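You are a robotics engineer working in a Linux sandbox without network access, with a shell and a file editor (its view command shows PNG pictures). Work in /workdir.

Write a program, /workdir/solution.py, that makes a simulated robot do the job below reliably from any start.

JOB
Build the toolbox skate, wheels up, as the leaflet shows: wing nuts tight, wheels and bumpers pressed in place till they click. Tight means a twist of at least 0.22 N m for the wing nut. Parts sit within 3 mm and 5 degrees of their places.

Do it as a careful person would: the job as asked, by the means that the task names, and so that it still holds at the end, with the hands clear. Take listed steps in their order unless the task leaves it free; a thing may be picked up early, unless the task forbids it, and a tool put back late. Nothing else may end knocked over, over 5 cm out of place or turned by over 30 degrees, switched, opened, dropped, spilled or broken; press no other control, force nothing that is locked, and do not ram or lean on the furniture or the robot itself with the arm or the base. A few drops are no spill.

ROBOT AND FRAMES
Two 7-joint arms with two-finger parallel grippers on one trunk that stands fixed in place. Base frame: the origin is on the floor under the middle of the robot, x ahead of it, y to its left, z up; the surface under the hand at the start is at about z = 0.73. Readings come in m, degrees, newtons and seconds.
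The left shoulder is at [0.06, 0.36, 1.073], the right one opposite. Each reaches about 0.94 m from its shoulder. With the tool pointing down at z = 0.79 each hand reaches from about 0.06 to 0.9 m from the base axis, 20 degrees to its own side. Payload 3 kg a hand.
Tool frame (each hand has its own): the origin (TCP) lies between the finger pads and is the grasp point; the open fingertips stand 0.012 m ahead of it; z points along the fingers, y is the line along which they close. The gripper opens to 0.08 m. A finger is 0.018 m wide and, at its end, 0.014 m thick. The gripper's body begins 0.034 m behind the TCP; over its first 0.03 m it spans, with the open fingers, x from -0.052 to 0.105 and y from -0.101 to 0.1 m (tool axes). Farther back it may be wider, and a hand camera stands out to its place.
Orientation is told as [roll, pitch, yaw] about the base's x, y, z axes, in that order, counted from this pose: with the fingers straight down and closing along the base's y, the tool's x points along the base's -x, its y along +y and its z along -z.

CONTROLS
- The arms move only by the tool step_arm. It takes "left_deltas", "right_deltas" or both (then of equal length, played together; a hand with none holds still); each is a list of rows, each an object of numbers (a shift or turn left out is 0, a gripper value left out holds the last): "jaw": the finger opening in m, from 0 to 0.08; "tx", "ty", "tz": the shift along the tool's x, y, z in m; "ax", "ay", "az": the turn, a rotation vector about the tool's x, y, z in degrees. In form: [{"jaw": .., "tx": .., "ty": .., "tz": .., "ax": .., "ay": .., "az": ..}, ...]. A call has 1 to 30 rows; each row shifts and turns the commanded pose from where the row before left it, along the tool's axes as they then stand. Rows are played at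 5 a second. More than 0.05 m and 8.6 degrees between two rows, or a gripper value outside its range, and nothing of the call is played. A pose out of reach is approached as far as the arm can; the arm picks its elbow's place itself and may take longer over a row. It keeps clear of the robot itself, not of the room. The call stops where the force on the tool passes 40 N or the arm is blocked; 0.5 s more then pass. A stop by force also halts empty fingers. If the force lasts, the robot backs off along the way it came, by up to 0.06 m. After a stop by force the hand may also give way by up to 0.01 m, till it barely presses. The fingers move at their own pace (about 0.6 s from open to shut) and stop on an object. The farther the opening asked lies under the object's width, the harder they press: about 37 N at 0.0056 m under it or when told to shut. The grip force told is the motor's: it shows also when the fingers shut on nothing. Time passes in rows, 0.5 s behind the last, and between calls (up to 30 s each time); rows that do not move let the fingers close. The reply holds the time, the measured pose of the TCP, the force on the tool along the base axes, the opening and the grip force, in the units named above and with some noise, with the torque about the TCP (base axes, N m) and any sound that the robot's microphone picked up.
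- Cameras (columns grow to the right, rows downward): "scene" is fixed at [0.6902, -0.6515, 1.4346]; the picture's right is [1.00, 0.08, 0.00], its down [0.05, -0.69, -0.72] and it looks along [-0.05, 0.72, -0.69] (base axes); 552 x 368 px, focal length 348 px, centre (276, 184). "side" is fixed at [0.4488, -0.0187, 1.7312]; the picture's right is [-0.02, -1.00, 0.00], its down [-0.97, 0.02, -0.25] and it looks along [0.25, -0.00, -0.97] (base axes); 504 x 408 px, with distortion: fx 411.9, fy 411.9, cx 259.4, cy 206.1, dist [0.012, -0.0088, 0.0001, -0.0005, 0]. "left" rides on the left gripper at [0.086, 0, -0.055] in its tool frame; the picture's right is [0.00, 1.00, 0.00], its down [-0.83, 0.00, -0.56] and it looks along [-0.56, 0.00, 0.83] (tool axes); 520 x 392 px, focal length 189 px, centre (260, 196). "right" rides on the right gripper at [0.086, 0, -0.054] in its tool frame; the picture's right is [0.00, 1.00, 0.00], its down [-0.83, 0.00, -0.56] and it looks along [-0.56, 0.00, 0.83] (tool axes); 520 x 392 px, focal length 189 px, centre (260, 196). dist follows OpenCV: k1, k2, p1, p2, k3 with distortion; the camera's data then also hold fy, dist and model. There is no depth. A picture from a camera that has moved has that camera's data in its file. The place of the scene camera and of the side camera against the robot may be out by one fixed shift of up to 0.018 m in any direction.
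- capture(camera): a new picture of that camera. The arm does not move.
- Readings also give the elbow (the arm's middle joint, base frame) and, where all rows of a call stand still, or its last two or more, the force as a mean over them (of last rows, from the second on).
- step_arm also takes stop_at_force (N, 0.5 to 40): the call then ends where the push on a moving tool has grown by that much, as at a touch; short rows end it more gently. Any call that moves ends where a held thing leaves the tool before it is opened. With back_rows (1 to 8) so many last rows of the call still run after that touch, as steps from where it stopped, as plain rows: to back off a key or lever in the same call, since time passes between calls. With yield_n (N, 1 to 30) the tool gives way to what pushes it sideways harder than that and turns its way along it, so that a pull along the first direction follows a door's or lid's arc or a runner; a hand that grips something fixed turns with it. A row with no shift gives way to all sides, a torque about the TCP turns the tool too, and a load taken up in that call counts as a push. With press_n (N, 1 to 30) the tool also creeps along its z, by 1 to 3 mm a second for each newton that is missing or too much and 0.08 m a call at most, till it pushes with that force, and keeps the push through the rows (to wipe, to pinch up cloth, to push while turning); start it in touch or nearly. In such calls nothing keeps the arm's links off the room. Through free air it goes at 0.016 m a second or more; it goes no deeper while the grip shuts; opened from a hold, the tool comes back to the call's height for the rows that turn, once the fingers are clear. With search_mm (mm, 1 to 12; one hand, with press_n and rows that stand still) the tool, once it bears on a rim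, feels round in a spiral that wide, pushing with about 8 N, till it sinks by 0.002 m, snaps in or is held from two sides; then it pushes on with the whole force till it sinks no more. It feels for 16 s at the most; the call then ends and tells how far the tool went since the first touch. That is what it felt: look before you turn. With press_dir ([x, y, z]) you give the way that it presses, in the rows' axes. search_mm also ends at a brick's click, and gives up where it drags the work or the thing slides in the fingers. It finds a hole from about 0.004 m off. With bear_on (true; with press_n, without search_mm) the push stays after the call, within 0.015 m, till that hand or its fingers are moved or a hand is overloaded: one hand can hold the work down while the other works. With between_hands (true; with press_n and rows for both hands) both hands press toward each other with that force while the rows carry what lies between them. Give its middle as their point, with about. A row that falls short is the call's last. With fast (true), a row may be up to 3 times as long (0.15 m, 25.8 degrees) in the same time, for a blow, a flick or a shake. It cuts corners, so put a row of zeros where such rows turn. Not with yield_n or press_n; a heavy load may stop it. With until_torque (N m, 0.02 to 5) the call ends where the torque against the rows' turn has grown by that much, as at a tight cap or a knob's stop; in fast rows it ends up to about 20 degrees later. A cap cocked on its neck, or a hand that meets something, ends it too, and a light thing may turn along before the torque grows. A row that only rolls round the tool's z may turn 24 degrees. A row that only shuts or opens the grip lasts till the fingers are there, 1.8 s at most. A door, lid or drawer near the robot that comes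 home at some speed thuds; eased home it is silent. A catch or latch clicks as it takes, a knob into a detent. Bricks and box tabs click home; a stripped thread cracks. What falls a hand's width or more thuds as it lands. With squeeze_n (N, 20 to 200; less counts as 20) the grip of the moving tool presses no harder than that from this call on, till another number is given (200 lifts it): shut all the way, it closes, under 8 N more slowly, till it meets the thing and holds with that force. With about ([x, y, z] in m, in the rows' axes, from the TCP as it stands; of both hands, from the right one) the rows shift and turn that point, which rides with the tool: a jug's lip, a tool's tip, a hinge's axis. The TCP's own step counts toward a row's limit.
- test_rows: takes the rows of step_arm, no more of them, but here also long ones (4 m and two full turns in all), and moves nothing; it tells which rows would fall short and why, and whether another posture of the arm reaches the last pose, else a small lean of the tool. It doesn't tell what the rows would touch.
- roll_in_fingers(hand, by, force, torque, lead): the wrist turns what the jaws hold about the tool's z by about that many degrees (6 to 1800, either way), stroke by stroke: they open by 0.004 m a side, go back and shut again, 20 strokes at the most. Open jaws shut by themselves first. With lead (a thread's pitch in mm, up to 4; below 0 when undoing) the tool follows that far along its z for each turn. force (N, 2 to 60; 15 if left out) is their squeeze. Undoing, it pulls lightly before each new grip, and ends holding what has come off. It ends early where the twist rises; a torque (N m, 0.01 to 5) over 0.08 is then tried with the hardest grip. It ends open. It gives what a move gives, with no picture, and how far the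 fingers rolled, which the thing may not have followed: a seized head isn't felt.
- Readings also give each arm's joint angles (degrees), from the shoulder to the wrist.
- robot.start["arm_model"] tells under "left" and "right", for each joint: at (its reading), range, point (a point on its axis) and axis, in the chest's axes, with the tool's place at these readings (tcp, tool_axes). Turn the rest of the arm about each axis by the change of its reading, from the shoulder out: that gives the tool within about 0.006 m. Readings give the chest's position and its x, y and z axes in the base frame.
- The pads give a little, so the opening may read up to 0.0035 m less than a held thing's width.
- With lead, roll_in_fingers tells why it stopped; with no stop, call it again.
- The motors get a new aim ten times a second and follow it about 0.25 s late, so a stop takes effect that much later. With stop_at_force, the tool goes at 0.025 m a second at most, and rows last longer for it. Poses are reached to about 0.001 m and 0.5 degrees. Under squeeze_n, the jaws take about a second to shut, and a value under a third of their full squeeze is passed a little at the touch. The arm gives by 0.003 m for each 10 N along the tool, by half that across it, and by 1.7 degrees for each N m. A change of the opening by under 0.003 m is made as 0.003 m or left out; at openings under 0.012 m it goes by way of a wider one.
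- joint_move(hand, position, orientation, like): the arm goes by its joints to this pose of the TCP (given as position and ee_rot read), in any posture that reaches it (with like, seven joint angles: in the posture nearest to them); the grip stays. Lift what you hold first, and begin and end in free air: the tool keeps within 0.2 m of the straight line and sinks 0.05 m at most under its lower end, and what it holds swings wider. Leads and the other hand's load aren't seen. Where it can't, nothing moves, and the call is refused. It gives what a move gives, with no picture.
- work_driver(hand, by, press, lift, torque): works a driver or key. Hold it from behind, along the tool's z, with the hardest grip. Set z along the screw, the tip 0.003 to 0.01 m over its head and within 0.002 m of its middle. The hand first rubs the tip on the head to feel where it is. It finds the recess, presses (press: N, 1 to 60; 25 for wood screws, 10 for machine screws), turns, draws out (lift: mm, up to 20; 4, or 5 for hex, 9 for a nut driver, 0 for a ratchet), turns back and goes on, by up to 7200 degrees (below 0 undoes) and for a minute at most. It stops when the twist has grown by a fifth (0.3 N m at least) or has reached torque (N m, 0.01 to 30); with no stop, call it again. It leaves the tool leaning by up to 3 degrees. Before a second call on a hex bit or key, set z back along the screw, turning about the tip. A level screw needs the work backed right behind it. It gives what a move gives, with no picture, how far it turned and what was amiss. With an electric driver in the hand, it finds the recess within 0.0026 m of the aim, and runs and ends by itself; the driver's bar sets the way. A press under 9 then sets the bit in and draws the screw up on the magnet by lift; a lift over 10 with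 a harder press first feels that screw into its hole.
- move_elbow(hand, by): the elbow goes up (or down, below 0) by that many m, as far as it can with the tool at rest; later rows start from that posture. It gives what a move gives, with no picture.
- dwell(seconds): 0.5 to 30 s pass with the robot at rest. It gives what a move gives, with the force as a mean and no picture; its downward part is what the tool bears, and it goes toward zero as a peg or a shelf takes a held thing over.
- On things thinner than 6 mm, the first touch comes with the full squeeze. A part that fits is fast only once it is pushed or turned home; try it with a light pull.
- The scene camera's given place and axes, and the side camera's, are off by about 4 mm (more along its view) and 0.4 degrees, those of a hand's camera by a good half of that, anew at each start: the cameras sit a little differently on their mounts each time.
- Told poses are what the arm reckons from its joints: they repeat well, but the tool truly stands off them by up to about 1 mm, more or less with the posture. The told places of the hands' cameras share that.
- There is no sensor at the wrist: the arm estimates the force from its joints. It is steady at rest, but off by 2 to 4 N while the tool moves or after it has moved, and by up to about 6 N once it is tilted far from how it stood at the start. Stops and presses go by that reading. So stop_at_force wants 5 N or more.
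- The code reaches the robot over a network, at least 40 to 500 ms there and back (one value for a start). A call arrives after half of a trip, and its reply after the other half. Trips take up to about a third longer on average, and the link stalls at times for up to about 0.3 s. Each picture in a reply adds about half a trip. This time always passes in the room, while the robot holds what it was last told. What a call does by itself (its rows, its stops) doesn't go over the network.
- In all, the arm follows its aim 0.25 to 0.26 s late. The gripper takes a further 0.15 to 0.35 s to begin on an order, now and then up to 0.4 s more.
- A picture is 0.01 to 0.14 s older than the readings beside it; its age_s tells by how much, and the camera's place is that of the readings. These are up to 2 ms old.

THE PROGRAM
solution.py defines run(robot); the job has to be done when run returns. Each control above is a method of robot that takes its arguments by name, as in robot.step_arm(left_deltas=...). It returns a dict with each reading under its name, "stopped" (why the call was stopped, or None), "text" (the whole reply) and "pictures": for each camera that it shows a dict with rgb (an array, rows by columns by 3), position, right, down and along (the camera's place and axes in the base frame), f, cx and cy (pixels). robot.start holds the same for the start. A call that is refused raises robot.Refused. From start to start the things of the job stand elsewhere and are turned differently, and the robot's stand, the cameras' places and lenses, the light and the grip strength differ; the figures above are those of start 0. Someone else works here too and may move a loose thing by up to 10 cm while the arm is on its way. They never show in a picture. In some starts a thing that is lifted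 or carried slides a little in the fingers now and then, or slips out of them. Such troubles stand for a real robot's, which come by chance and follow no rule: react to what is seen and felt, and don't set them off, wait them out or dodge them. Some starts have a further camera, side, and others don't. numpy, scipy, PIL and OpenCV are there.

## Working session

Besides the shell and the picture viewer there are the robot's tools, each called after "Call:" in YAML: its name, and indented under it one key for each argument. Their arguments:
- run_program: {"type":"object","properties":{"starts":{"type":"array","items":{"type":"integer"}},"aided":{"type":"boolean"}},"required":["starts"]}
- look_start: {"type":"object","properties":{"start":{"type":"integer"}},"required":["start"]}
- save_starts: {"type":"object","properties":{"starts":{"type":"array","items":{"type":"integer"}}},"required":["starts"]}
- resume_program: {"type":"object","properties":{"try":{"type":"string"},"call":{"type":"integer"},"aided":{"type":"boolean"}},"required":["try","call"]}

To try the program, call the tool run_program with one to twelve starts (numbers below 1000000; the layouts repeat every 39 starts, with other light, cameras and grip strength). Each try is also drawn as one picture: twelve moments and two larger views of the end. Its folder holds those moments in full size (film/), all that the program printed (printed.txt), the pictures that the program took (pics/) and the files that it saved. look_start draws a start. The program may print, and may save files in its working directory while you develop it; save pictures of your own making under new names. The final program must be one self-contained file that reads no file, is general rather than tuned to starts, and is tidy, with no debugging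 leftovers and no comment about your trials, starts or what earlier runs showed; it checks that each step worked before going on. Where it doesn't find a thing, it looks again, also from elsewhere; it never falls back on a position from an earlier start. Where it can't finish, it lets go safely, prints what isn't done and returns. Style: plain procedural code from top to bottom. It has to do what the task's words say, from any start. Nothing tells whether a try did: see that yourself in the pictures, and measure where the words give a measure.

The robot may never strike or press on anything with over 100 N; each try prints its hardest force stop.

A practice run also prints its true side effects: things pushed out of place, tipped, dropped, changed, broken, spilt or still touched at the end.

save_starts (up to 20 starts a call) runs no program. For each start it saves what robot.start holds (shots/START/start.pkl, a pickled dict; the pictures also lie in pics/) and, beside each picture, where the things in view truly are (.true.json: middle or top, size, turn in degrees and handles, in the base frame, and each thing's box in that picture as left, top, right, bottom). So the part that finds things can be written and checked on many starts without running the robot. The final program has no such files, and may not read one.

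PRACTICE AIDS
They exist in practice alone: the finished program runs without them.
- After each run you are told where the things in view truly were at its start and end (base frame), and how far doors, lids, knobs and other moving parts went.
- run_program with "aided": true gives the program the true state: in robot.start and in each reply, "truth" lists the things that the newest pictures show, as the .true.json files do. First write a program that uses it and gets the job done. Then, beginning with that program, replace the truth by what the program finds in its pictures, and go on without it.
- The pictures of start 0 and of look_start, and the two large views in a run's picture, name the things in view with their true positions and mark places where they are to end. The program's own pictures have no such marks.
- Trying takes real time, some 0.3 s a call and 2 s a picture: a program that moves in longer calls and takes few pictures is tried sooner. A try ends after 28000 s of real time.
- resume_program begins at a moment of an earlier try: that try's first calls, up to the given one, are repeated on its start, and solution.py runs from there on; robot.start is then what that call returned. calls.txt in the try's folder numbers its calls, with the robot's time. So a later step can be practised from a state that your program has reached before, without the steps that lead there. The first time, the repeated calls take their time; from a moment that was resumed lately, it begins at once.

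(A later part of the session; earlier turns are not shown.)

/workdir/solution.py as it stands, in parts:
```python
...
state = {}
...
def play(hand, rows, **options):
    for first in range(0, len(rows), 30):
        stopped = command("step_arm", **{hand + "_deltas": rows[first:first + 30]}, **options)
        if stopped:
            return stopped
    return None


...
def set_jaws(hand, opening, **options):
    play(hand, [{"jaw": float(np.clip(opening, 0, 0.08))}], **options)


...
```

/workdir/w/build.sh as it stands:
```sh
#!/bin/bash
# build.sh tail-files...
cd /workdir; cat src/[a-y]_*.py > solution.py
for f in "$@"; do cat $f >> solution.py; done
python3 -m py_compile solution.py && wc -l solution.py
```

View /workdir/w/m.png

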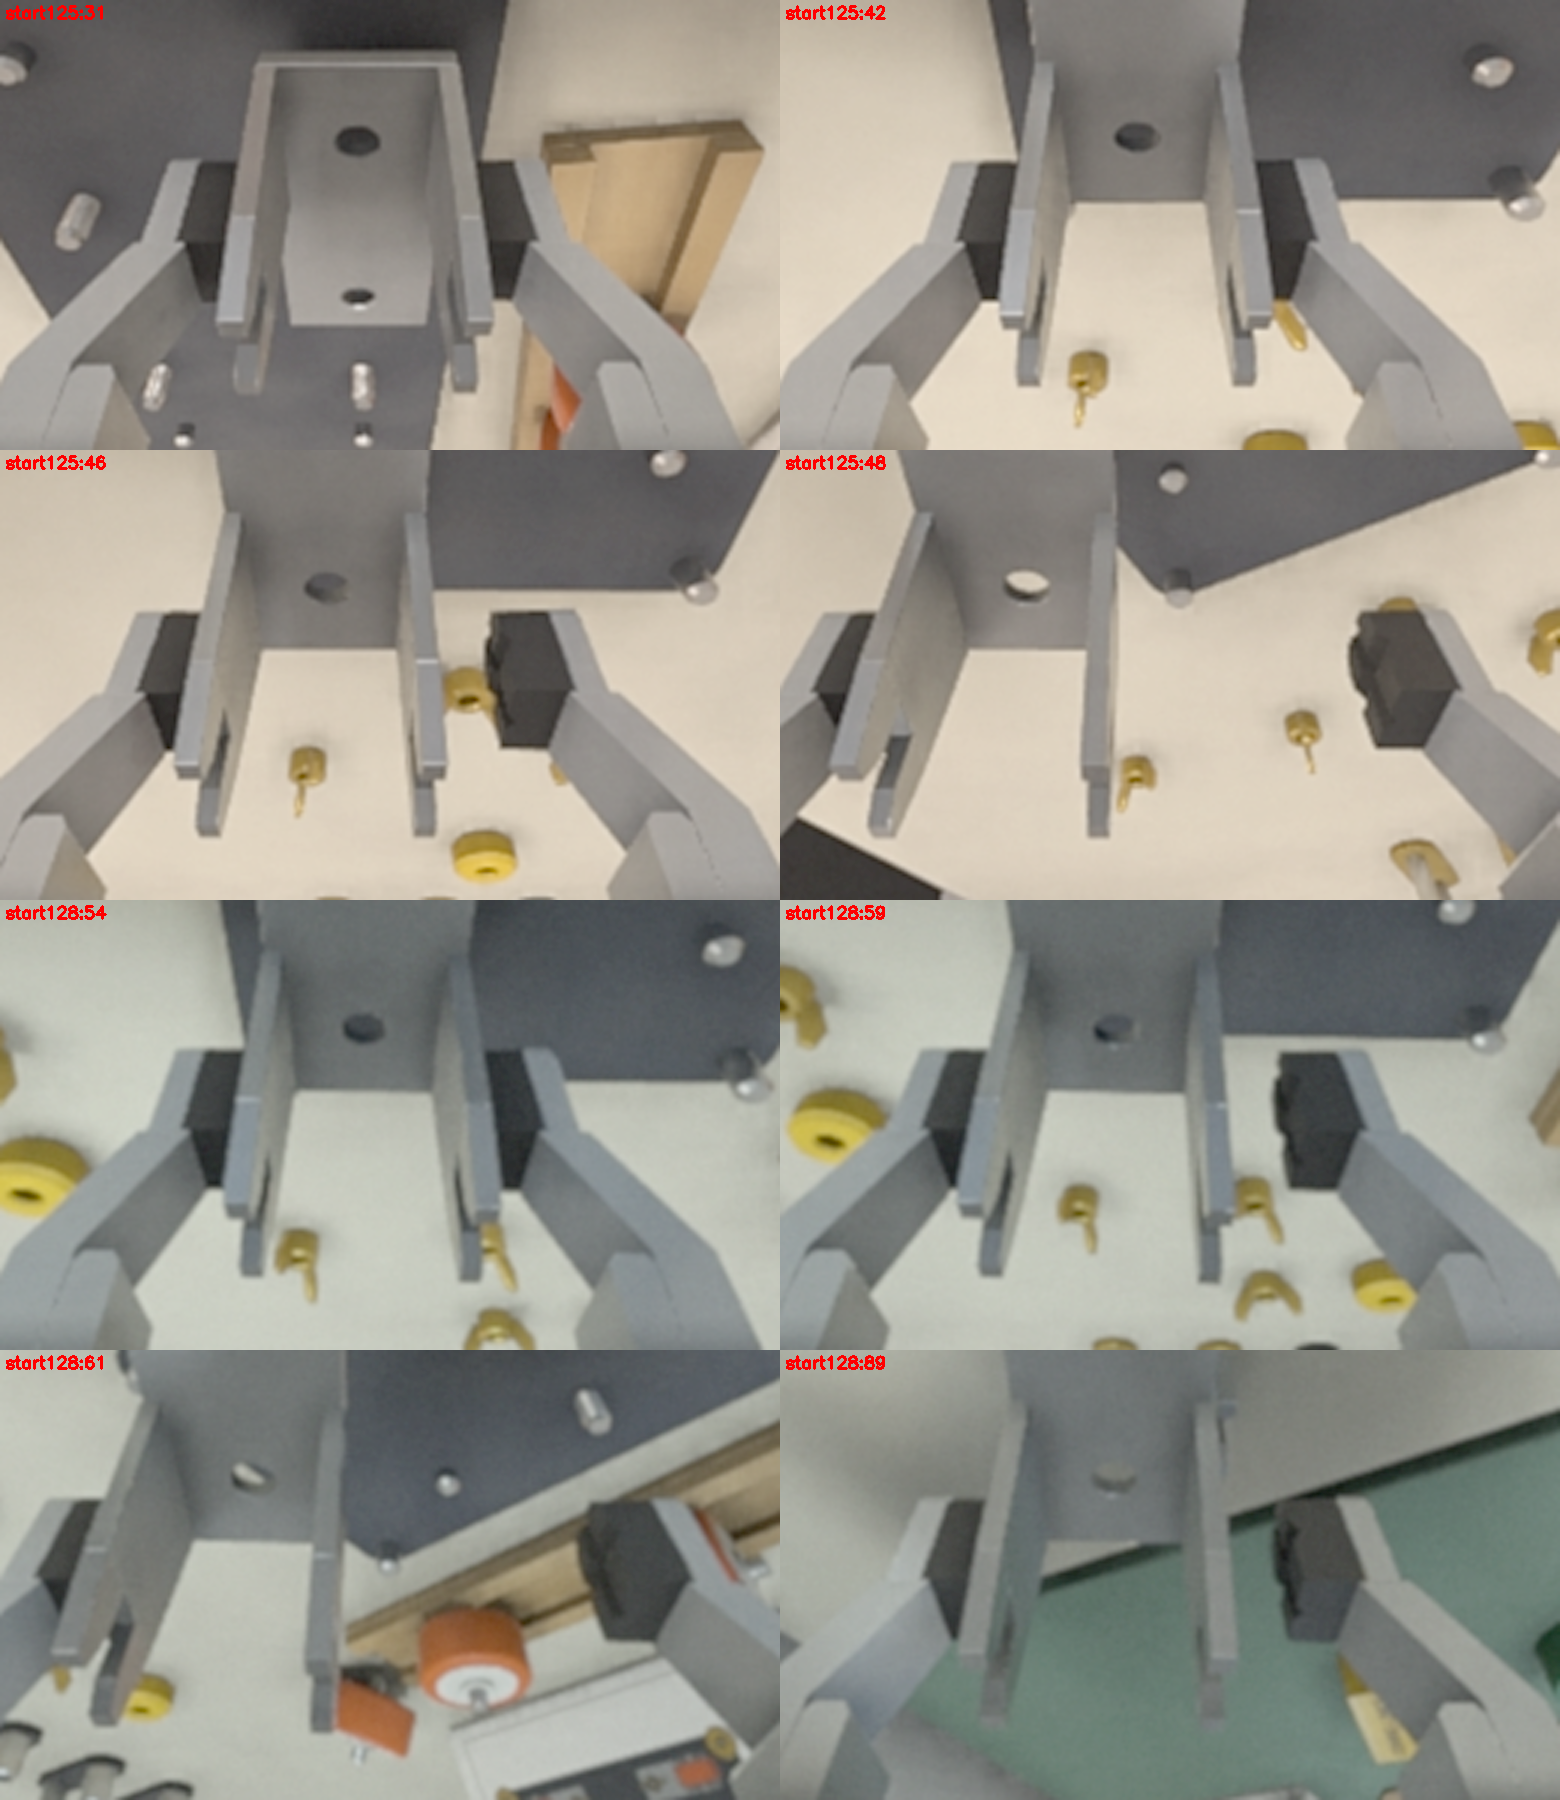

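```bash
cd /workdir; cat > w/x1.py <<'E'


def run(robot):
    state.update(robot=robot, reply=robot.start, heard="")
    h = "left"
    def snap(name):
        p = robot.capture(camera=h)["pictures"][h]["rgb"]
        cv2.imwrite("x_%s.png" % name, p[..., ::-1])
        r = state["reply"]
        print(name, r["time_s"], r[h + "_position"], r[h + "_force"], r[h + "_torque"], r[h + "_gripper_width"], r[h + "_finger_force"], r["stopped"], r.get("heard"))
    snap("0")
    set_jaws(h, 0.048); snap("1")
    play(h, [{"tz": -0.003}, {}]); snap("2")
    play(h, [{"tz": -0.006}, {}]); snap("3")
    play(h, [{"tz": -0.01}, {}]); snap("4")
    play(h, [{"tz": -0.015}, {}]); snap("5")
E
cp solution.py w/keep_solution.py; w/build.sh w/x1.py; head -50 runs/016_start125/calls.txt | tail -10 | cut -c1-200
```

```text
1991 solution.py
41 113.2 s step_arm
42 113.6 s capture
43 115.1 s step_arm
44 118.5 s step_arm
45 120.8 s step_arm
46 121.2 s capture
47 123.9 s step_arm
48 124.4 s capture
49 127.9 s step_arm
50 128.4 s capture
```

Call:
resume_program:
  try: "016_start125"
  call: 44

```text
start 125: the program ran to its end; ended at 129 s after 11 calls; force stops 0; side effects: skate fork3 is still touched; picture: runs/017_start125/film.png
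truly, at the start (base frame, m): wheel fork middle [0.47, 0.229, 0.751], turned -170.0 degrees; wheel fork middle [0.572, 0.263, 0.751], turned 10.0 degrees; wheel fork middle [0.808, 0.173, 0.751], turned 153.0 degrees; wheel fork middle [0.795, 0.316, 0.751], turned -89.0 degrees; wing nut middle [0.491, -0.291, 0.739], turned -152.0 degrees; wing nut middle [0.582, -0.295, 0.739], turned -105.0 degrees; wing nut middle [0.646, -0.238, 0.739], turned -28.0 degrees; wing nut middle [0.702, -0.279, 0.739], turned 12.0 degrees; skate wheel middle [0.648, 0.26, 0.75], turned 134.0 degrees; skate wheel middle [0.775, -0.027, 0.76], turned -84.0 degrees; skate wheel middle [0.782, -0.097, 0.76], turned -84.0 degrees; skate wheel middle [0.827, -0.199, 0.749], turned -64.0 degrees; corner bumper middle [0.856, -0.308, 0.737], turned 64.0 degrees; corner bumper middle [0.42, -0.061, 0.737], turned -172.0 degrees; corner bumper middle [0.671, -0.384, 0.737], turned 1.0 degrees; corner bumper middle [0.79, -0.374, 0.737], turned 67.0 degrees
truly, at the end (base frame, m): wheel fork middle [0.47, 0.229, 0.751], turned -170.0 degrees; wheel fork middle [0.572, 0.263, 0.751], turned 10.0 degrees; wheel fork middle [0.598, -0.097, 0.793], turned 180.0 degrees; wheel fork middle [0.685, 0.078, 0.759], turned 0.0 degrees; wing nut middle [0.491, -0.291, 0.739], turned -152.0 degrees; wing nut middle [0.582, -0.295, 0.739], turned -105.0 degrees; wing nut middle [0.646, -0.238, 0.739], turned -28.0 degrees; wing nut middle [0.702, -0.279, 0.739], turned 12.0 degrees; skate wheel middle [0.648, 0.26, 0.75], turned 134.0 degrees; skate wheel middle [0.775, -0.027, 0.76], turned -84.0 degrees; skate wheel middle [0.782, -0.097, 0.76], turned -84.0 degrees; skate wheel middle [0.827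, -0.199, 0.749], turned -64.0 degrees; corner bumper middle [0.856, -0.308, 0.737], turned 64.0 degrees; corner bumper middle [0.42, -0.061, 0.737], turned -172.0 degrees; corner bumper middle [0.671, -0.384, 0.737], turned 1.0 degrees; corner bumper middle [0.79, -0.374, 0.737], turned 67.0 degrees
0 118.5 [0.6047, -0.1242, 0.7632] [-1.0, 2.4, -1.8] [-0.22, -0.22, -0.02] 0.036 31.7 stopped in row 11 (left hand): the force on the tool changed by as much as was asked; the commanded pose now lies on the row's line, as far along as the tool got None
1 120.6 [0.6053, -0.1237, 0.7631] [0.3, 3.1, -1.9] [-0.3, -0.36, -0.19] 0.0476 0.1 None None
2 122.5 [0.6051, -0.1238, 0.7641] [1.4, 1.9, -3.9] [-0.4, -0.34, -0.17] 0.0473 0.0 None None
3 124.3 [0.6047, -0.1242, 0.7715] [-1.4, 3.5, -3.2] [-0.48, -0.54, -0.1] 0.0476 0.1 None None
4 126.2 [0.6044, -0.1239, 0.7814] [-2.6, 1.2, -1.9] [-0.32, -0.34, -0.2] 0.0479 0.1 None None
5 128.2 [0.6041, -0.124, 0.7971] [-2.4, 2.2, -3.5] [-0.36, -0.47, -0.11] 0.0479 0.0 None None
```

```bash
cd /workdir/w; cat > xs.py <<'E'
import cv2,glob,sys,numpy as np
fs=sorted(glob.glob('/workdir/runs/%s/x_*.png'%sys.argv[1]));ims=[]
for f in fs:
    im=cv2.imread(f)[90:360,130:390];im=cv2.resize(im,None,fx=2,fy=2,interpolation=cv2.INTER_CUBIC);im=(255*(im/255.)**0.7).astype(np.uint8);cv2.putText(im,f.split('x_')[-1],(5,18),0,.55,(0,0,255),2);ims.append(im)
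while len(ims)%3: ims.append(ims[0]*0)
cv2.imwrite('m.png',np.vstack([np.hstack(ims[i:i+3]) for i in range(0,len(ims),3)]))
E
python3 xs.py 017_start125
```

```text
(no output)
```

View /workdir/w/m.png

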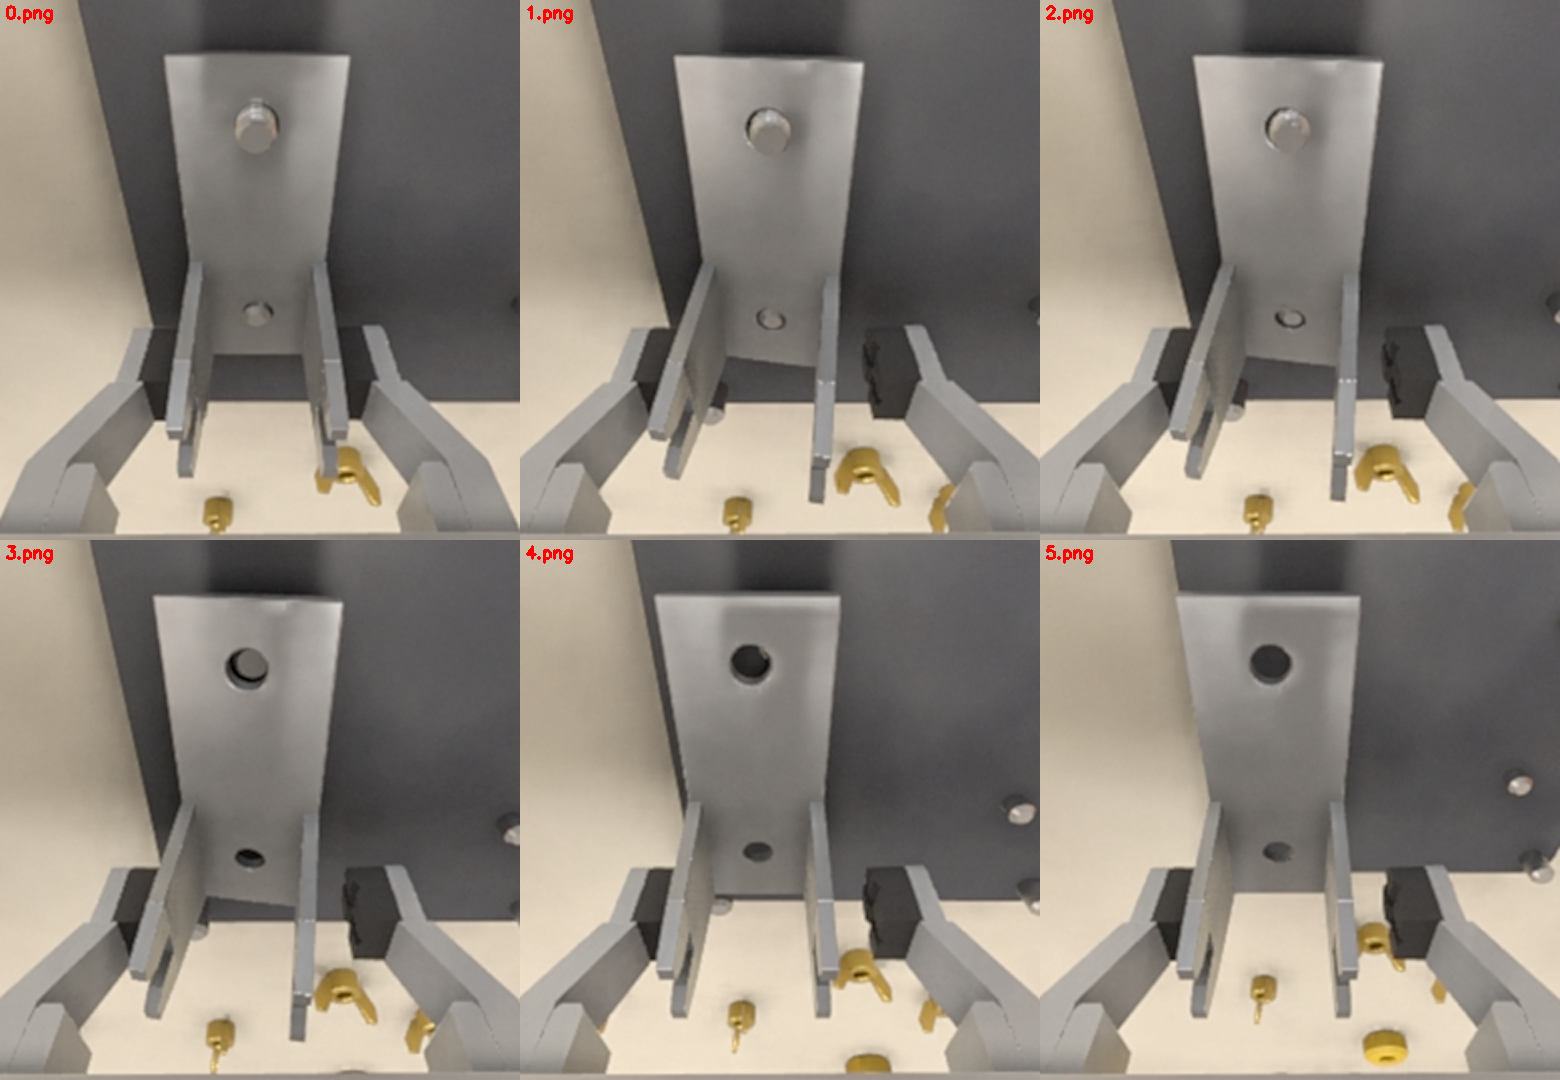

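```bash
cd /workdir; cat > w/x0.py <<'E'


h = "left"
def snap(name):
    p = state["robot"].capture(camera=h)["pictures"][h]["rgb"]
    cv2.imwrite("x_%s.png" % name, p[..., ::-1])
    r = state["reply"]
    print(name, r["time_s"], r[h + "_position"], r[h + "_force"], r[h + "_torque"], r[h + "_gripper_width"], r[h + "_finger_force"], (r["stopped"] or "")[:60], r.get("heard"))
E
cat > w/x1.py <<'E'
def run(robot):
    state.update(robot=robot, reply=robot.start, heard="")
    set_jaws(h, 0.048); snap("0")
    set_jaws(h, 0); set_jaws(h, 0.048); snap("1")
    set_jaws(h, 0.041); snap("2")
    play(h, [{"tz": 0.002}]*2+[{}], stop_at_force=12); snap("3")
    set_jaws(h, 0.048); snap("4")
    set_jaws(h, 0.041)
    play(h, [{"tx": 0.002}]*3+[{}], stop_at_force=12); snap("5")
    set_jaws(h, 0.048); snap("6")
    set_jaws(h, 0.06); snap("7")
    play(h, [{"tz": -0.015}]*2+[{}]); snap("8")
E
w/build.sh w/x0.py w/x1.py
```

```text
1995 solution.py
```

Call:
resume_program:
  try: "016_start125"
  call: 44

```text
start 125: the program ran to its end; ended at 141 s after 20 calls; force stops 0; side effects: skate fork3 is still touched; picture: runs/018_start125/film.png
truly, at the start (base frame, m): wheel fork middle [0.47, 0.229, 0.751], turned -170.0 degrees; wheel fork middle [0.572, 0.263, 0.751], turned 10.0 degrees; wheel fork middle [0.808, 0.173, 0.751], turned 153.0 degrees; wheel fork middle [0.795, 0.316, 0.751], turned -89.0 degrees; wing nut middle [0.491, -0.291, 0.739], turned -152.0 degrees; wing nut middle [0.582, -0.295, 0.739], turned -105.0 degrees; wing nut middle [0.646, -0.238, 0.739], turned -28.0 degrees; wing nut middle [0.702, -0.279, 0.739], turned 12.0 degrees; skate wheel middle [0.648, 0.26, 0.75], turned 134.0 degrees; skate wheel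 middle [0.775, -0.027, 0.76], turned -84.0 degrees; skate wheel middle [0.782, -0.097, 0.76], turned -84.0 degrees; skate wheel middle [0.827, -0.199, 0.749], turned -64.0 degrees; corner bumper middle [0.856, -0.308, 0.737], turned 64.0 degrees; corner bumper middle [0.42, -0.061, 0.737], turned -172.0 degrees; corner bumper middle [0.671, -0.384, 0.737], turned 1.0 degrees; corner bumper middle [0.79, -0.374, 0.737], turned 67.0 degrees
truly, at the end (base frame, m): wheel fork middle [0.47, 0.229, 0.751], turned -170.0 degrees; wheel fork middle [0.572, 0.263, 0.751], turned 10.0 degrees; wheel fork middle [0.614, -0.096, 0.789], turned -179.0 degrees; wheel fork middle [0.687, 0.078, 0.759], turned 1.0 degrees; wing nut middle [0.491, -0.291, 0.739], turned -152.0 degrees; wing nut middle [0.582, -0.295, 0.739], turned -105.0 degrees; wing nut middle [0.646, -0.238, 0.739], turned -28.0 degrees; wing nut middle [0.702, -0.279, 0.739], turned 12.0 degrees; skate wheel middle [0.648, 0.26, 0.75], turned 134.0 degrees; skate wheel middle [0.775, -0.027, 0.76], turned -84.0 degrees; skate wheel middle [0.782, -0.097, 0.76], turned -84.0 degrees; skate wheel middle [0.827, -0.199, 0.749], turned -64.0 degrees; corner bumper middle [0.856, -0.308, 0.737], turned 64.0 degrees; corner bumper middle [0.671, -0.384, 0.737], turned 1.0 degrees; corner bumper middle [0.79, -0.374, 0.737], turned 67.0 degrees; skate deck middle [0.648, -0.01, 0.74], turned -89.0 degrees
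0 119.8 [0.606, -0.1237, 0.7632] [2.8, 2.5, -1.2] [-0.41, -0.16, 0.03] 0.0476 0.0  None
1 123.4 [0.6009, -0.1246, 0.7633] [-9.2, 3.5, 2.3] [-0.21, -0.4, 0.12] 0.0466 0.1  None
2 125.3 [0.6037, -0.124, 0.7635] [-3.2, 2.7, -0.6] [-0.3, -0.28, -0.01] 0.0405 0.1  None
3 127.4 [0.6039, -0.124, 0.7634] [-5.9, 5.0, 6.3] [-0.24, -0.39, -0.05] 0.0398 0.1  None
4 129.9 [0.6012, -0.1241, 0.7632] [-8.0, 5.0, 0.7] [-0.53, -0.29, 0.0] 0.0473 0.0  None
5 133.9 [0.6037, -0.1236, 0.7632] [-0.6, 0.6, -2.9] [-0.32, -0.23, 0.0] 0.0411 0.1 stopped in row 4 (left hand): the force on the tool changed  None
6 135.8 [0.6011, -0.1235, 0.7631] [-7.7, 5.3, 0.9] [-0.56, -0.29, 0.15] 0.0473 0.0  None
7 138.5 [0.598, -0.1245, 0.7632] [-10.2, 4.3, 0.1] [-0.43, -0.35, 0.15] 0.0588 0.1  None
8 140.7 [0.6027, -0.1232, 0.7925] [-0.2, 1.1, -2.1] [-0.26, -0.19, 0.06] 0.0598 0.1  None
```

```bash
cd /workdir/w; python3 xs.py 018_start125
```

```text
(no output)
```

View /workdir/w/m.png

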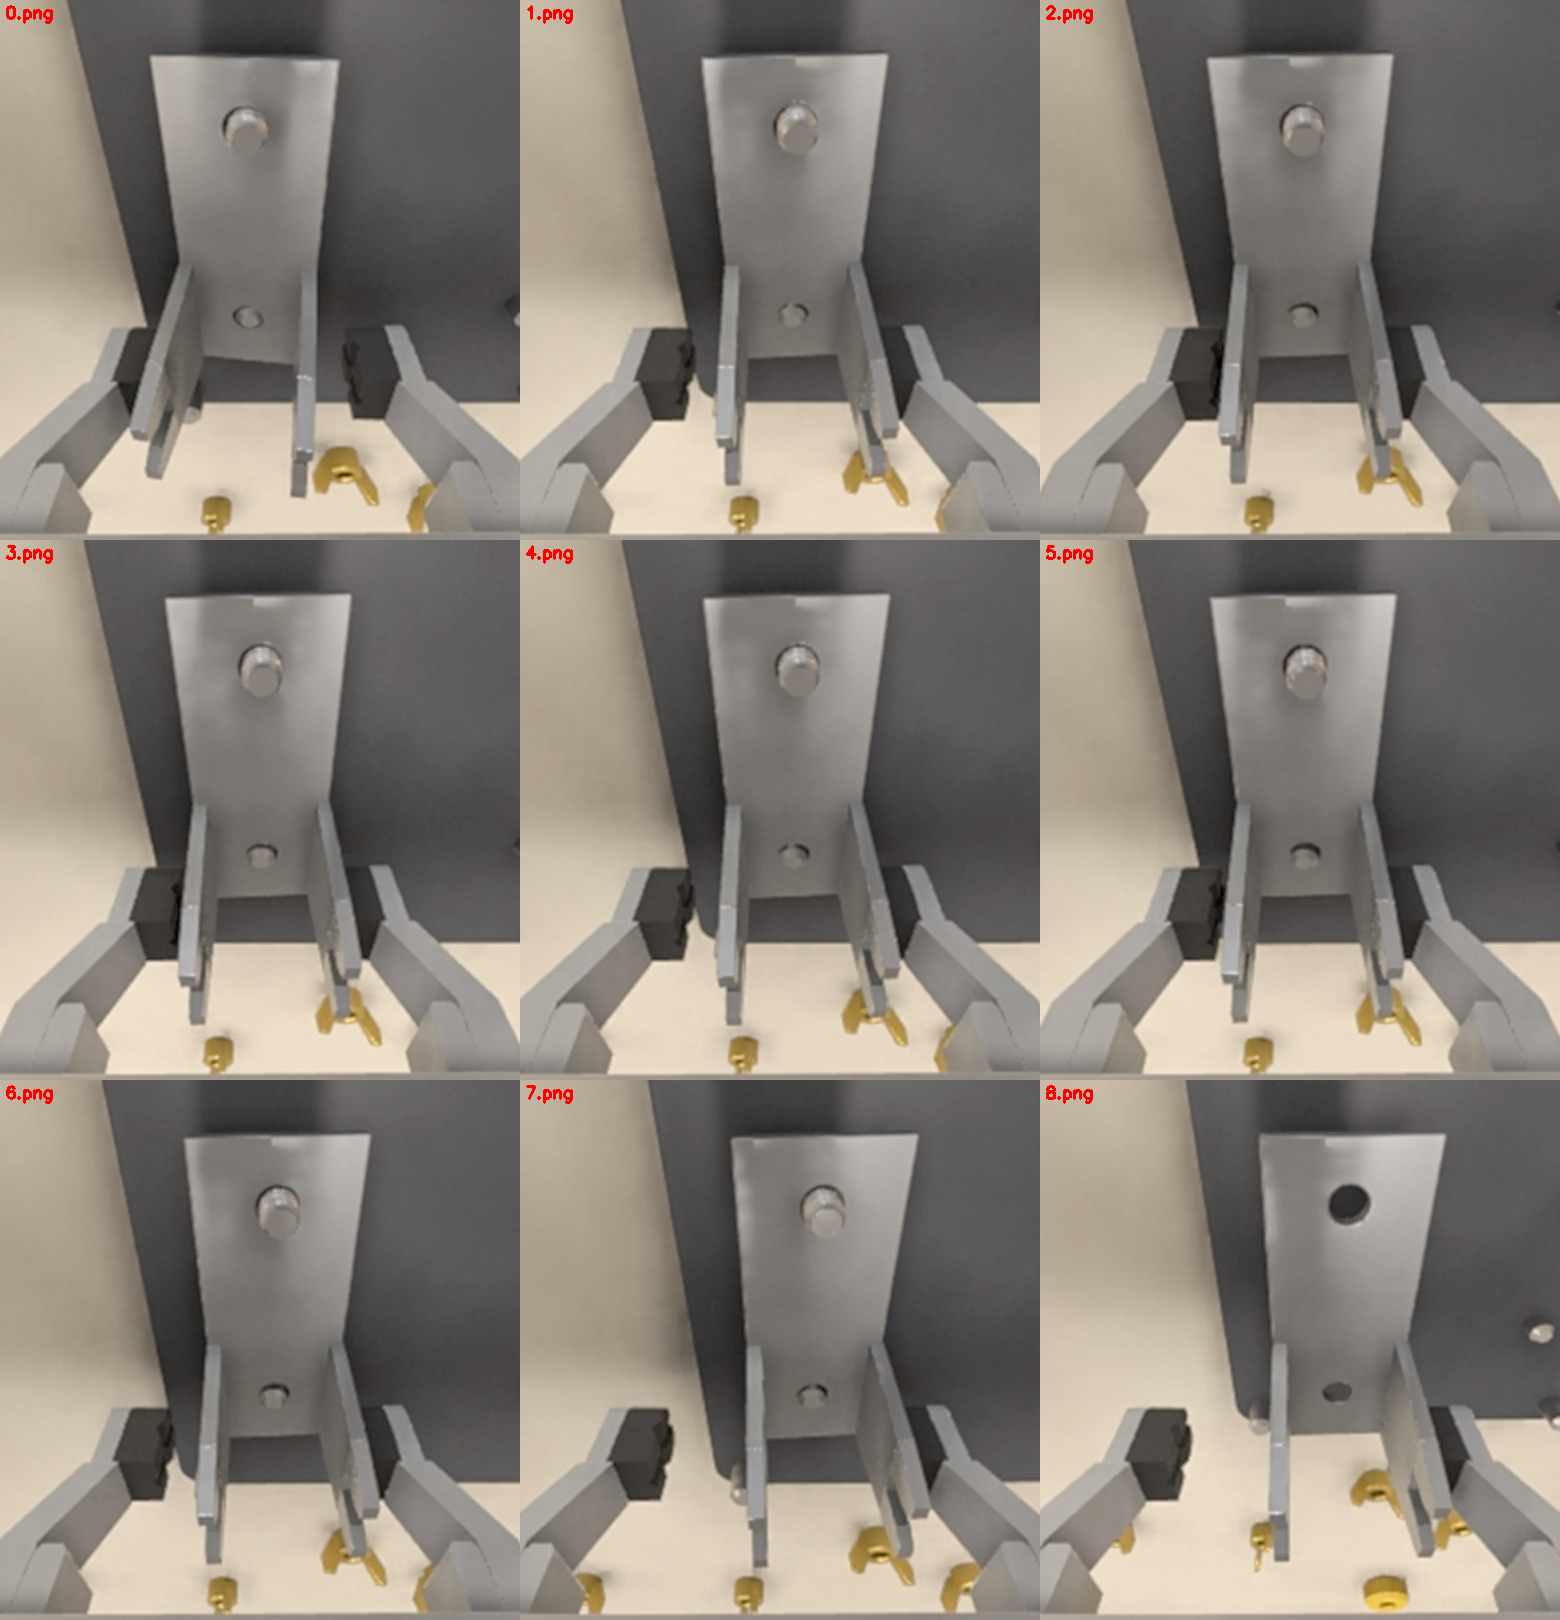

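```bash
cd /workdir; cat > w/x1.py <<'E'
def run(robot):
    state.update(robot=robot, reply=robot.start, heard="")
    set_jaws(h, 0.048)
    set_jaws(h, 0); set_jaws(h, 0.041); snap("0")
    play(h, [{"tz": 0.002}]*8+[{}], stop_at_force=25); snap("1")
    set_jaws(h, 0.048); snap("2")
    for i in range(3, 6):
        set_jaws(h, 0); set_jaws(h, 0.048); snap(str(i))
    play(h, [{"tz": -0.015}]*2+[{}]); snap("8")
E
w/build.sh w/x0.py w/x1.py
```

```text
1992 solution.py
```

Call:
resume_program:
  try: "016_start125"
  call: 44

```text
start 125: the program ran to its end; ended at 143 s after 19 calls; force stops 0; side effects: none; picture: runs/019_start125/film.png
truly, at the start (base frame, m): wheel fork middle [0.47, 0.229, 0.751], turned -170.0 degrees; wheel fork middle [0.572, 0.263, 0.751], turned 10.0 degrees; wheel fork middle [0.808, 0.173, 0.751], turned 153.0 degrees; wheel fork middle [0.795, 0.316, 0.751], turned -89.0 degrees; wing nut middle [0.491, -0.291, 0.739], turned -152.0 degrees; wing nut middle [0.582, -0.295, 0.739], turned -105.0 degrees; wing nut middle [0.646, -0.238, 0.739], turned -28.0 degrees; wing nut middle [0.702, -0.279, 0.739], turned 12.0 degrees; skate wheel middle [0.648, 0.26, 0.75], turned 134.0 degrees; skate wheel middle [0.775, -0.027, 0.76], turned -84.0 degrees; skate wheel middle [0.782, -0.097, 0.76], turned -84.0 degrees; skate wheel middle [0.827, -0.199, 0.749], turned -64.0 degrees; corner bumper middle [0.856, -0.308, 0.737], turned 64.0 degrees; corner bumper middle [0.42, -0.061, 0.737], turned -172.0 degrees; corner bumper middle [0.671, -0.384, 0.737], turned 1.0 degrees; corner bumper middle [0.79, -0.374, 0.737], turned 67.0 degrees
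truly, at the end (base frame, m): wheel fork middle [0.47, 0.229, 0.751], turned -170.0 degrees; wheel fork middle [0.572, 0.263, 0.751], turned 10.0 degrees; wheel fork middle [0.604, -0.097, 0.759], turned -179.0 degrees; wheel fork middle [0.686, 0.078, 0.759], turned 0.0 degrees; wing nut middle [0.491, -0.291, 0.739], turned -152.0 degrees; wing nut middle [0.582, -0.295, 0.739], turned -105.0 degrees; wing nut middle [0.646, -0.238, 0.739], turned -28.0 degrees; wing nut middle [0.702, -0.279, 0.739], turned 12.0 degrees; skate wheel middle [0.648, 0.26, 0.75], turned 134.0 degrees; skate wheel middle [0.775, -0.027, 0.76], turned -84.0 degrees; skate wheel middle [0.782, -0.097, 0.76], turned -84.0 degrees; skate wheel middle [0.827, -0.199, 0.749], turned -64.0 degrees; corner bumper middle [0.856, -0.308, 0.737], turned 64.0 degrees; corner bumper middle [0.42, -0.061, 0.737], turned -172.0 degrees; corner bumper middle [0.671, -0.384, 0.737], turned 1.0 degrees; corner bumper middle [0.79, -0.374, 0.737], turned 67.0 degrees
0 123.3 [0.6047, -0.1239, 0.7634] [-0.8, 2.4, -1.0] [-0.37, -0.45, -0.02] 0.0408 0.0  None
1 126.6 [0.6061, -0.124, 0.7633] [-1.5, 1.3, -1.0] [-0.2, -0.42, 0.02] 0.0408 0.1 stopped in row 9 (left hand): the force on the tool changed  None
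2 128.6 [0.6061, -0.124, 0.7633] [-2.0, 0.8, -0.9] [-0.2, -0.44, 0.06] 0.0479 0.0  None
3 132.4 [0.605, -0.1246, 0.7632] [-0.9, 2.6, 0.2] [-0.33, -0.24, 0.03] 0.0479 0.1  None
4 136.5 [0.6047, -0.1246, 0.7633] [-0.9, 2.8, -0.1] [-0.38, -0.3, 0.01] 0.0479 0.1  None
5 140.5 [0.6047, -0.1245, 0.7633] [-0.9, 2.9, -0.1] [-0.4, -0.29, 0.01] 0.0479 0.1  None
8 142.6 [0.6073, -0.1238, 0.7924] [-2.5, 2.6, -0.2] [-0.43, -0.4, -0.03] 0.0479 0.1  None
```

```bash
cd /workdir/w; python3 xs.py 019_start125
```

```text
(no output)
```

View /workdir/w/m.png

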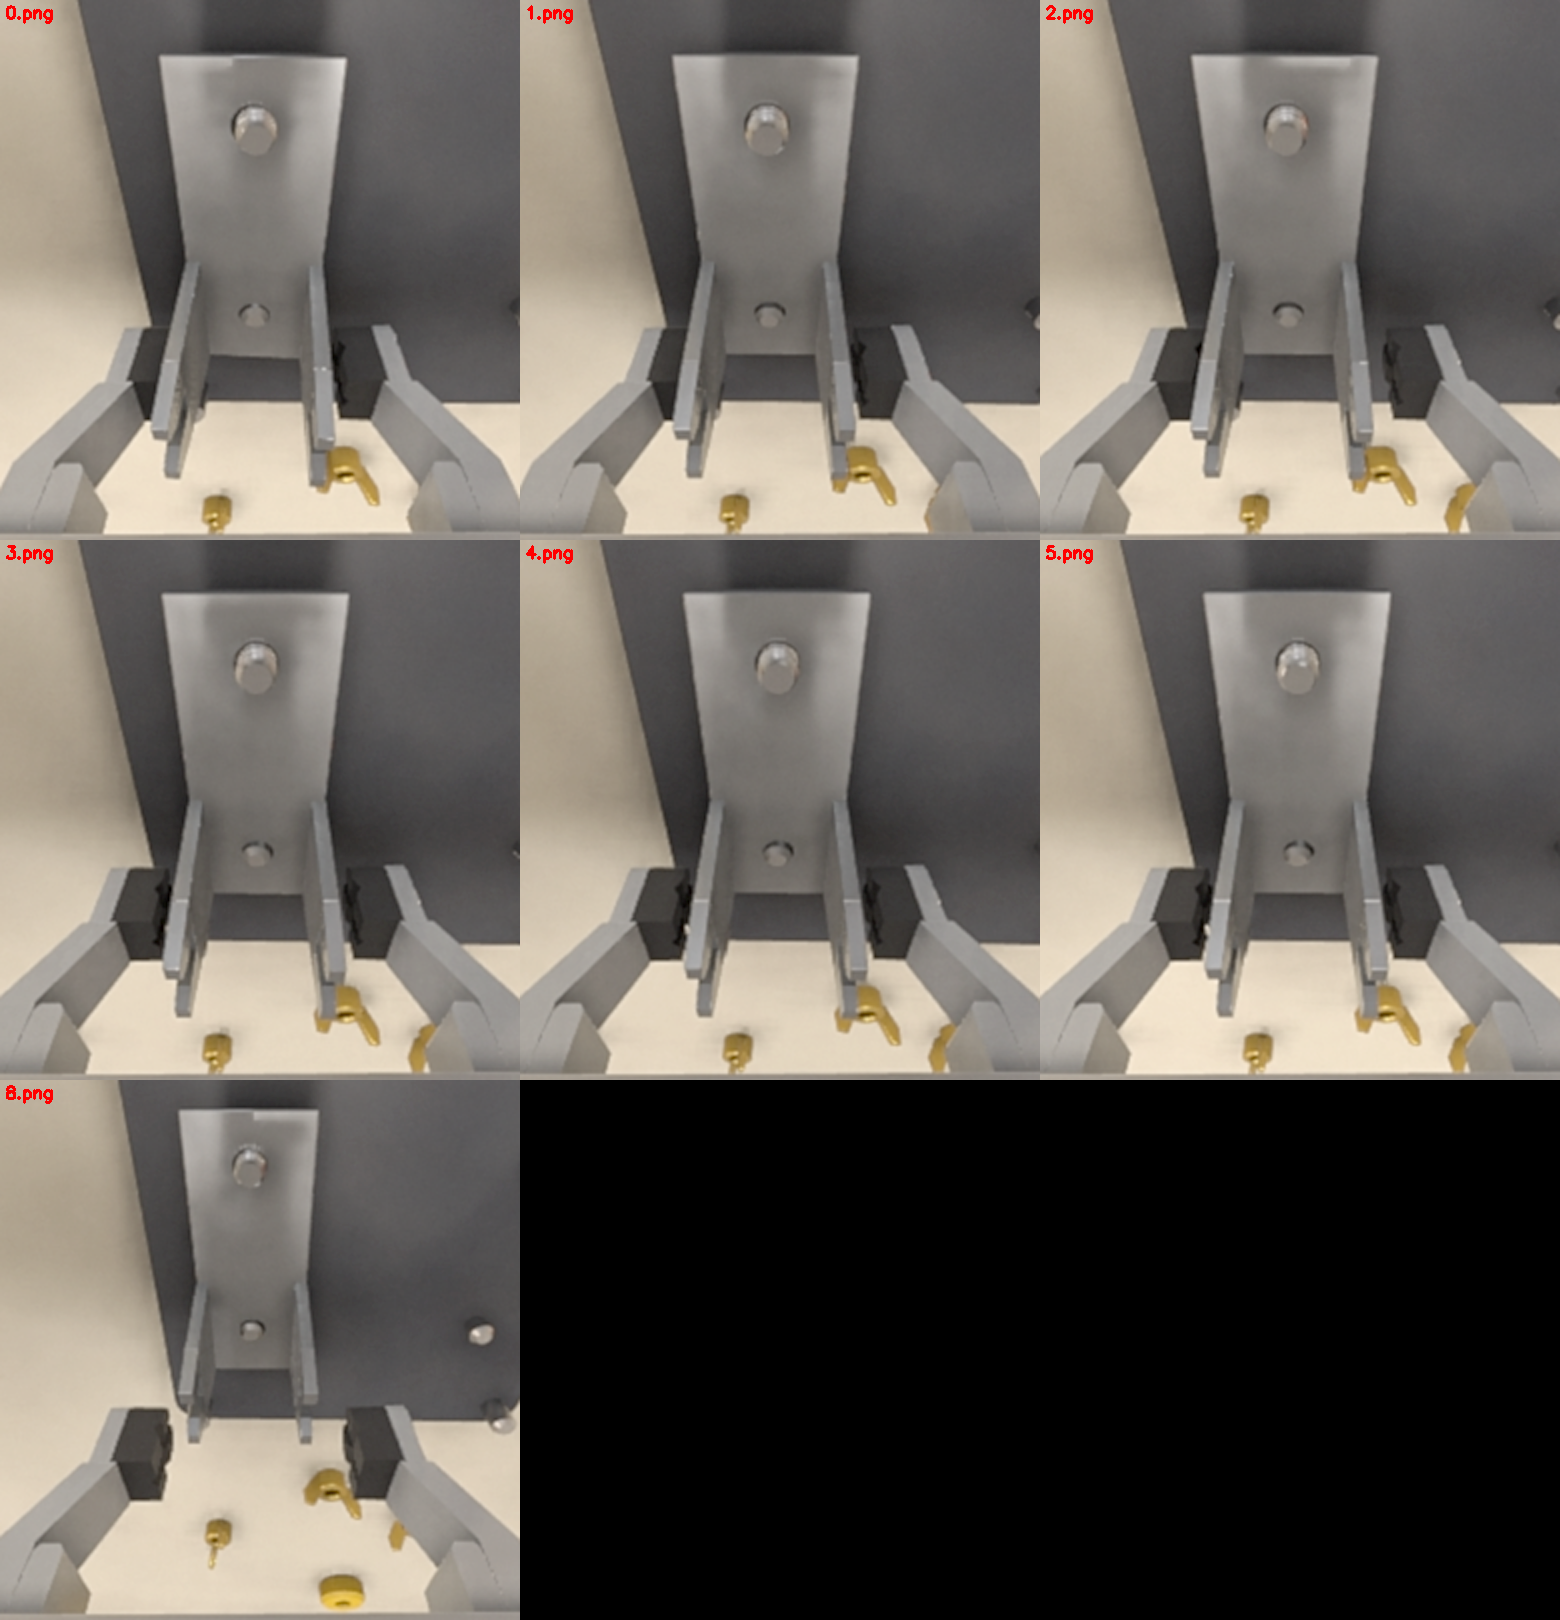

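```bash
cd /workdir; grep -n -B26 -A45 "did not go in" runs/016_start126/notes.txt | cut -c1-170; tail -22 runs/016_start126/notes.txt | cut -c1-150
```

```text
114-196 610s PLAN wing nut right None 16 6.84 [0.615 -0.421 0.739]
115-198 615s refind wing nut 0.72 [-0.2 1.1 -0.0] 0.41
116-200 620s grip wing nut 34.80 24.60 [0.2 -0.2 0.2]
117-202 626s in hand wing nut 0.72 [0.8 -0.5 0.0 -0.0 -0.0 0.2] 0.72 [0.9 -0.5 -0.0 -0.0 -0.4 0.4]
118-204 631s set down wing nut True 0.12
119-205 633s PLAN wing nut left 2 0 3.13 [0.410 -0.120 0.739]
120-206 638s unwind [-12.1 -6.6 -27.5 140.2 -4.1 45.6 -26.8]
121-207 640s unwound [-38.3 -6.2 -1.5 140.6 -0.2 45.5 -29.9]
122-209 645s refind wing nut 0.78 [-1.0 0.3 0.0] 0.61
123-211 650s grip wing nut 16.30 24.90 [0.2 0.4 0.1]
124-213 653s in hand wing nut 0.68 [1.2 0.7 0.2 -0.0 -0.0 -0.3] 0.69 [-0.2 0.7 1.4 -0.0 0.6 -0.3]
125-213 653s deck [0.7 0.4] [0.1 1.5 0.3]
126-216 658s nut over 9.72
127-217 664s nut turned None 9.82 [-2.2 -1.6 5.4]
128-218 665s pulled 5.60 [0.5 -0.1 0.5]
129-222 670s in hand wing nut 0.29 [2.0 -0.2 0.2 0.0 0.1 0.1] 0.45 [9.4 0.2 -0.9 0.1 -8.3 0.8]
130-222 670s deck [0.7 0.4] [0.0 2.1 0.3]
131-225 675s nut over 9.63
132-226 681s nut turned None 10.03 [0.8 -0.7 6.6]
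133-227 682s pulled 5.20 [0.4 -0.5 0.1]
134-231 687s in hand wing nut 0.29 [2.2 -0.2 0.2 0.0 -0.1 0.0] 0.44 [9.7 0.2 -1.2 0.1 -8.3 0.8]
135-231 687s deck [0.6 0.4] [0.0 1.9 0.2]
136-233 691s nut over 9.86
137-234 697s search [3.4 2.6 0.6] stopped in row 1 (left hand): it sank and bears again, or is held from 
138-235 703s nut turned None 0.16 [-8.1 -6.0 7.7]
139-236 704s pulled 2.10 [-7.2 -4.6 -3.8]
140:238 708s FAILED the wing nut did not go in
141-240 712s in hand wing nut 0.22 [0.6 -0.1 0.1 0.0 -0.1 2.3] 0.39 [9.2 0.2 2.0 0.0 -4.9 2.6]
142-242 717s set down wing nut True 0.89
143-243 719s PLAN wing nut left 2 0 7.41 [0.410 -0.120 0.739]
144-245 721s refind wing nut 0.37 [6.4 -0.3 -0.0] 14.17
145-245 721s FAILED the wing nut is not where it was seen
146-250 735s spot wing nut [0.420 -0.123 0.739] 0.74
147-250 735s PLAN wing nut left None 31 10.70 [0.421 -0.122 0.740]
148-253 748s refind wing nut 0.73 [-0.5 0.9 -0.0] 0.05
149-256 754s grip wing nut 15.80 24.80 [-0.3 -0.2 0.3]
150-258 756s in hand wing nut 0.40 [0.7 0.5 0.0 0.0 0.0 3.2] 0.40 [0.4 0.6 0.1 0.0 0.8 8.8]
151-260 761s set down wing nut True 0.50
152-261 763s PLAN wing nut left None 1 10.18 [0.410 -0.120 0.739]
153-263 766s refind wing nut 0.48 [0.2 -0.1 -0.0] 12.39
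154-266 772s grip wing nut 15.10 25.00 [0.2 0.3 -0.5]
155-268 774s in hand wing nut 0.38 [1.5 0.6 0.1 -0.0 -0.1 0.4] 0.43 [-1.8 0.1 2.8 -0.6 6.5 5.1]
156-270 780s set down wing nut True -0.54
157-271 782s PLAN wing nut left None 1 10.19 [0.410 -0.120 0.739]
158-273 785s refind wing nut 0.53 [-0.1 0.0 -0.0] 9.36
159-276 792s grip wing nut 15.60 24.90 [0.5 0.8 0.1]
160-278 793s in hand wing nut 0.45 [1.2 0.4 0.1 -0.0 -0.0 0.3] 0.48 [0.3 0.5 0.9 -0.0 2.1 0.2]
161-280 799s set down wing nut True -0.04
162-281 801s PLAN wing nut left None 1 10.19 [0.410 -0.120 0.739]
163-283 804s refind wing nut 0.75 [-0.2 -0.1 -0.0] 12.41
164-286 811s grip wing nut 16.10 25.00 [0.4 0.5 -0.3]
165-288 813s in hand wing nut 0.65 [1.9 0.9 0.2 -0.0 -0.2 -0.9] 0.68 [1.2 0.9 0.9 -0.0 1.7 -0.9]
166-290 818s set down wing nut True -0.24
167-291 820s PLAN wing nut left None 1 10.20 [0.410 -0.120 0.739]
168-293 824s refind wing nut 0.74 [-0.8 1.0 -0.0] 0.60
169-295 829s grip wing nut 16.30 25.30 [-0.5 -0.3 -1.2]
170-297 831s in hand wing nut 0.63 [1.4 0.9 0.2 -0.0 -0.0 -1.1] 0.67 [0.2 0.9 1.5 -0.1 1.5 -1.1]
171-299 836s set down wing nut True -0.66
172-300 838s PLAN wing nut left None 1 10.19 [0.410 -0.120 0.739]
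173-302 842s refind wing nut 0.77 [-1.0 2.4 -0.0] 0.38
174-305 848s grip wing nut 15.80 24.20 [-0.4 0.6 0.5]
175-307 849s in hand wing nut 0.70 [1.4 0.8 0.1 -0.0 -0.2 0.4] 0.69 [1.7 0.8 -0.2 -0.0 1.4 0.4]
176-309 855s set down wing nut True 0.58
177-310 857s PLAN wing nut left None 1 10.19 [0.410 -0.120 0.739]
178-312 860s refind wing nut 0.76 [-0.3 1.0 -0.0] 0.56
179-314 865s grip wing nut 15.80 25.40 [0.1 -0.3 -0.0]
180-316 867s in hand wing nut 0.69 [0.5 0.8 0.1 -0.0 -0.0 0.5] 0.72 [-0.4 0.8 0.9 -0.0 1.6 0.6]
181-318 872s set down wing nut True -0.02
182-319 874s PLAN wing nut left None 1 10.20 [0.410 -0.120 0.739]
183-321 878s refind wing nut 0.74 [-0.2 0.5 -0.0] 0.65
184-323 883s grip wing nut 16.10 25.10 [-0.0 0.5 -0.3]
185-325 884s in hand wing nut 0.69 [1.5 0.8 0.1 -0.0 -0.1 0.6] 0.71 [0.8 0.8 0.8 -0.0 1.6 0.6]
1503 3179s in hand wing nut 0.32 [-0.9 0.8 -0.0 -0.0 0.0 0.3] 0.66 [1.1 0.8 1.6 -0.0 1.6 0.4]
1505 3184s set down wing nut True 0.71
1506 3187s PLAN wing nut left None 1 10.20 [0.410 -0.120 0.739]
1508 3190s refind wing nut 0.76 [-1.0 0.9 -0.0] 0.73
1511 3196s grip wing nut 16.30 25.40 [0.2 0.7 -0.9]
1513 3198s in hand wing nut 0.66 [2.4 0.8 0.2 -0.0 -0.1 0.0] 0.69 [1.3 0.8 1.3 -0.0 1.4 -0.2]
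1515 3204s set down wing nut True -0.70
1516 3206s PLAN wing nut left None 1 10.20 [0.410 -0.120 0.739]
1518 3209s refind wing nut 0.74 [-1.1 2.1 0.0] 0.59
1520 3214s grip wing nut 16.10 24.70 [-0.2 0.2 -0.1]
1522 3216s in hand wing nut 0.69 [1.3 0.7 0.2 -0.0 -0.1 0.6] 0.71 [0.7 0.8 0.7 0.0 1.6 0.6]
1524 3222s set down wing nut True 0.13
1525 3224s PLAN wing nut left None 1 10.20 [0.410 -0.120 0.739]
1527 3227s refind wing nut 0.74 [-1.0 0.7 -0.0] 0.43
1529 3232s grip wing nut 16.10 25.10 [-0.3 0.4 -0.3]
1531 3234s in hand wing nut 0.63 [0.9 0.8 0.2 -0.0 -0.1 -1.2] 0.66 [0.1 0.8 0.9 -0.0 1.6 -1.1]
1533 3239s set down wing nut True -0.08
1534 3242s PLAN wing nut left None 1 10.20 [0.410 -0.120 0.739]
1536 3245s refind wing nut 0.72 [-0.7 0.6 0.0] 0.53
1538 3250s grip wing nut 16.30 24.70 [0.2 -0.3 -0.8]
1540 3252s in hand wing nut 0.61 [1.5 0.8 0.2 -0.0 -0.1 -1.1] 0.65 [0.6 0.8 1.1 -0.0 1.6 -1.1]
1542 3257s set down wing nut True -0.56
```

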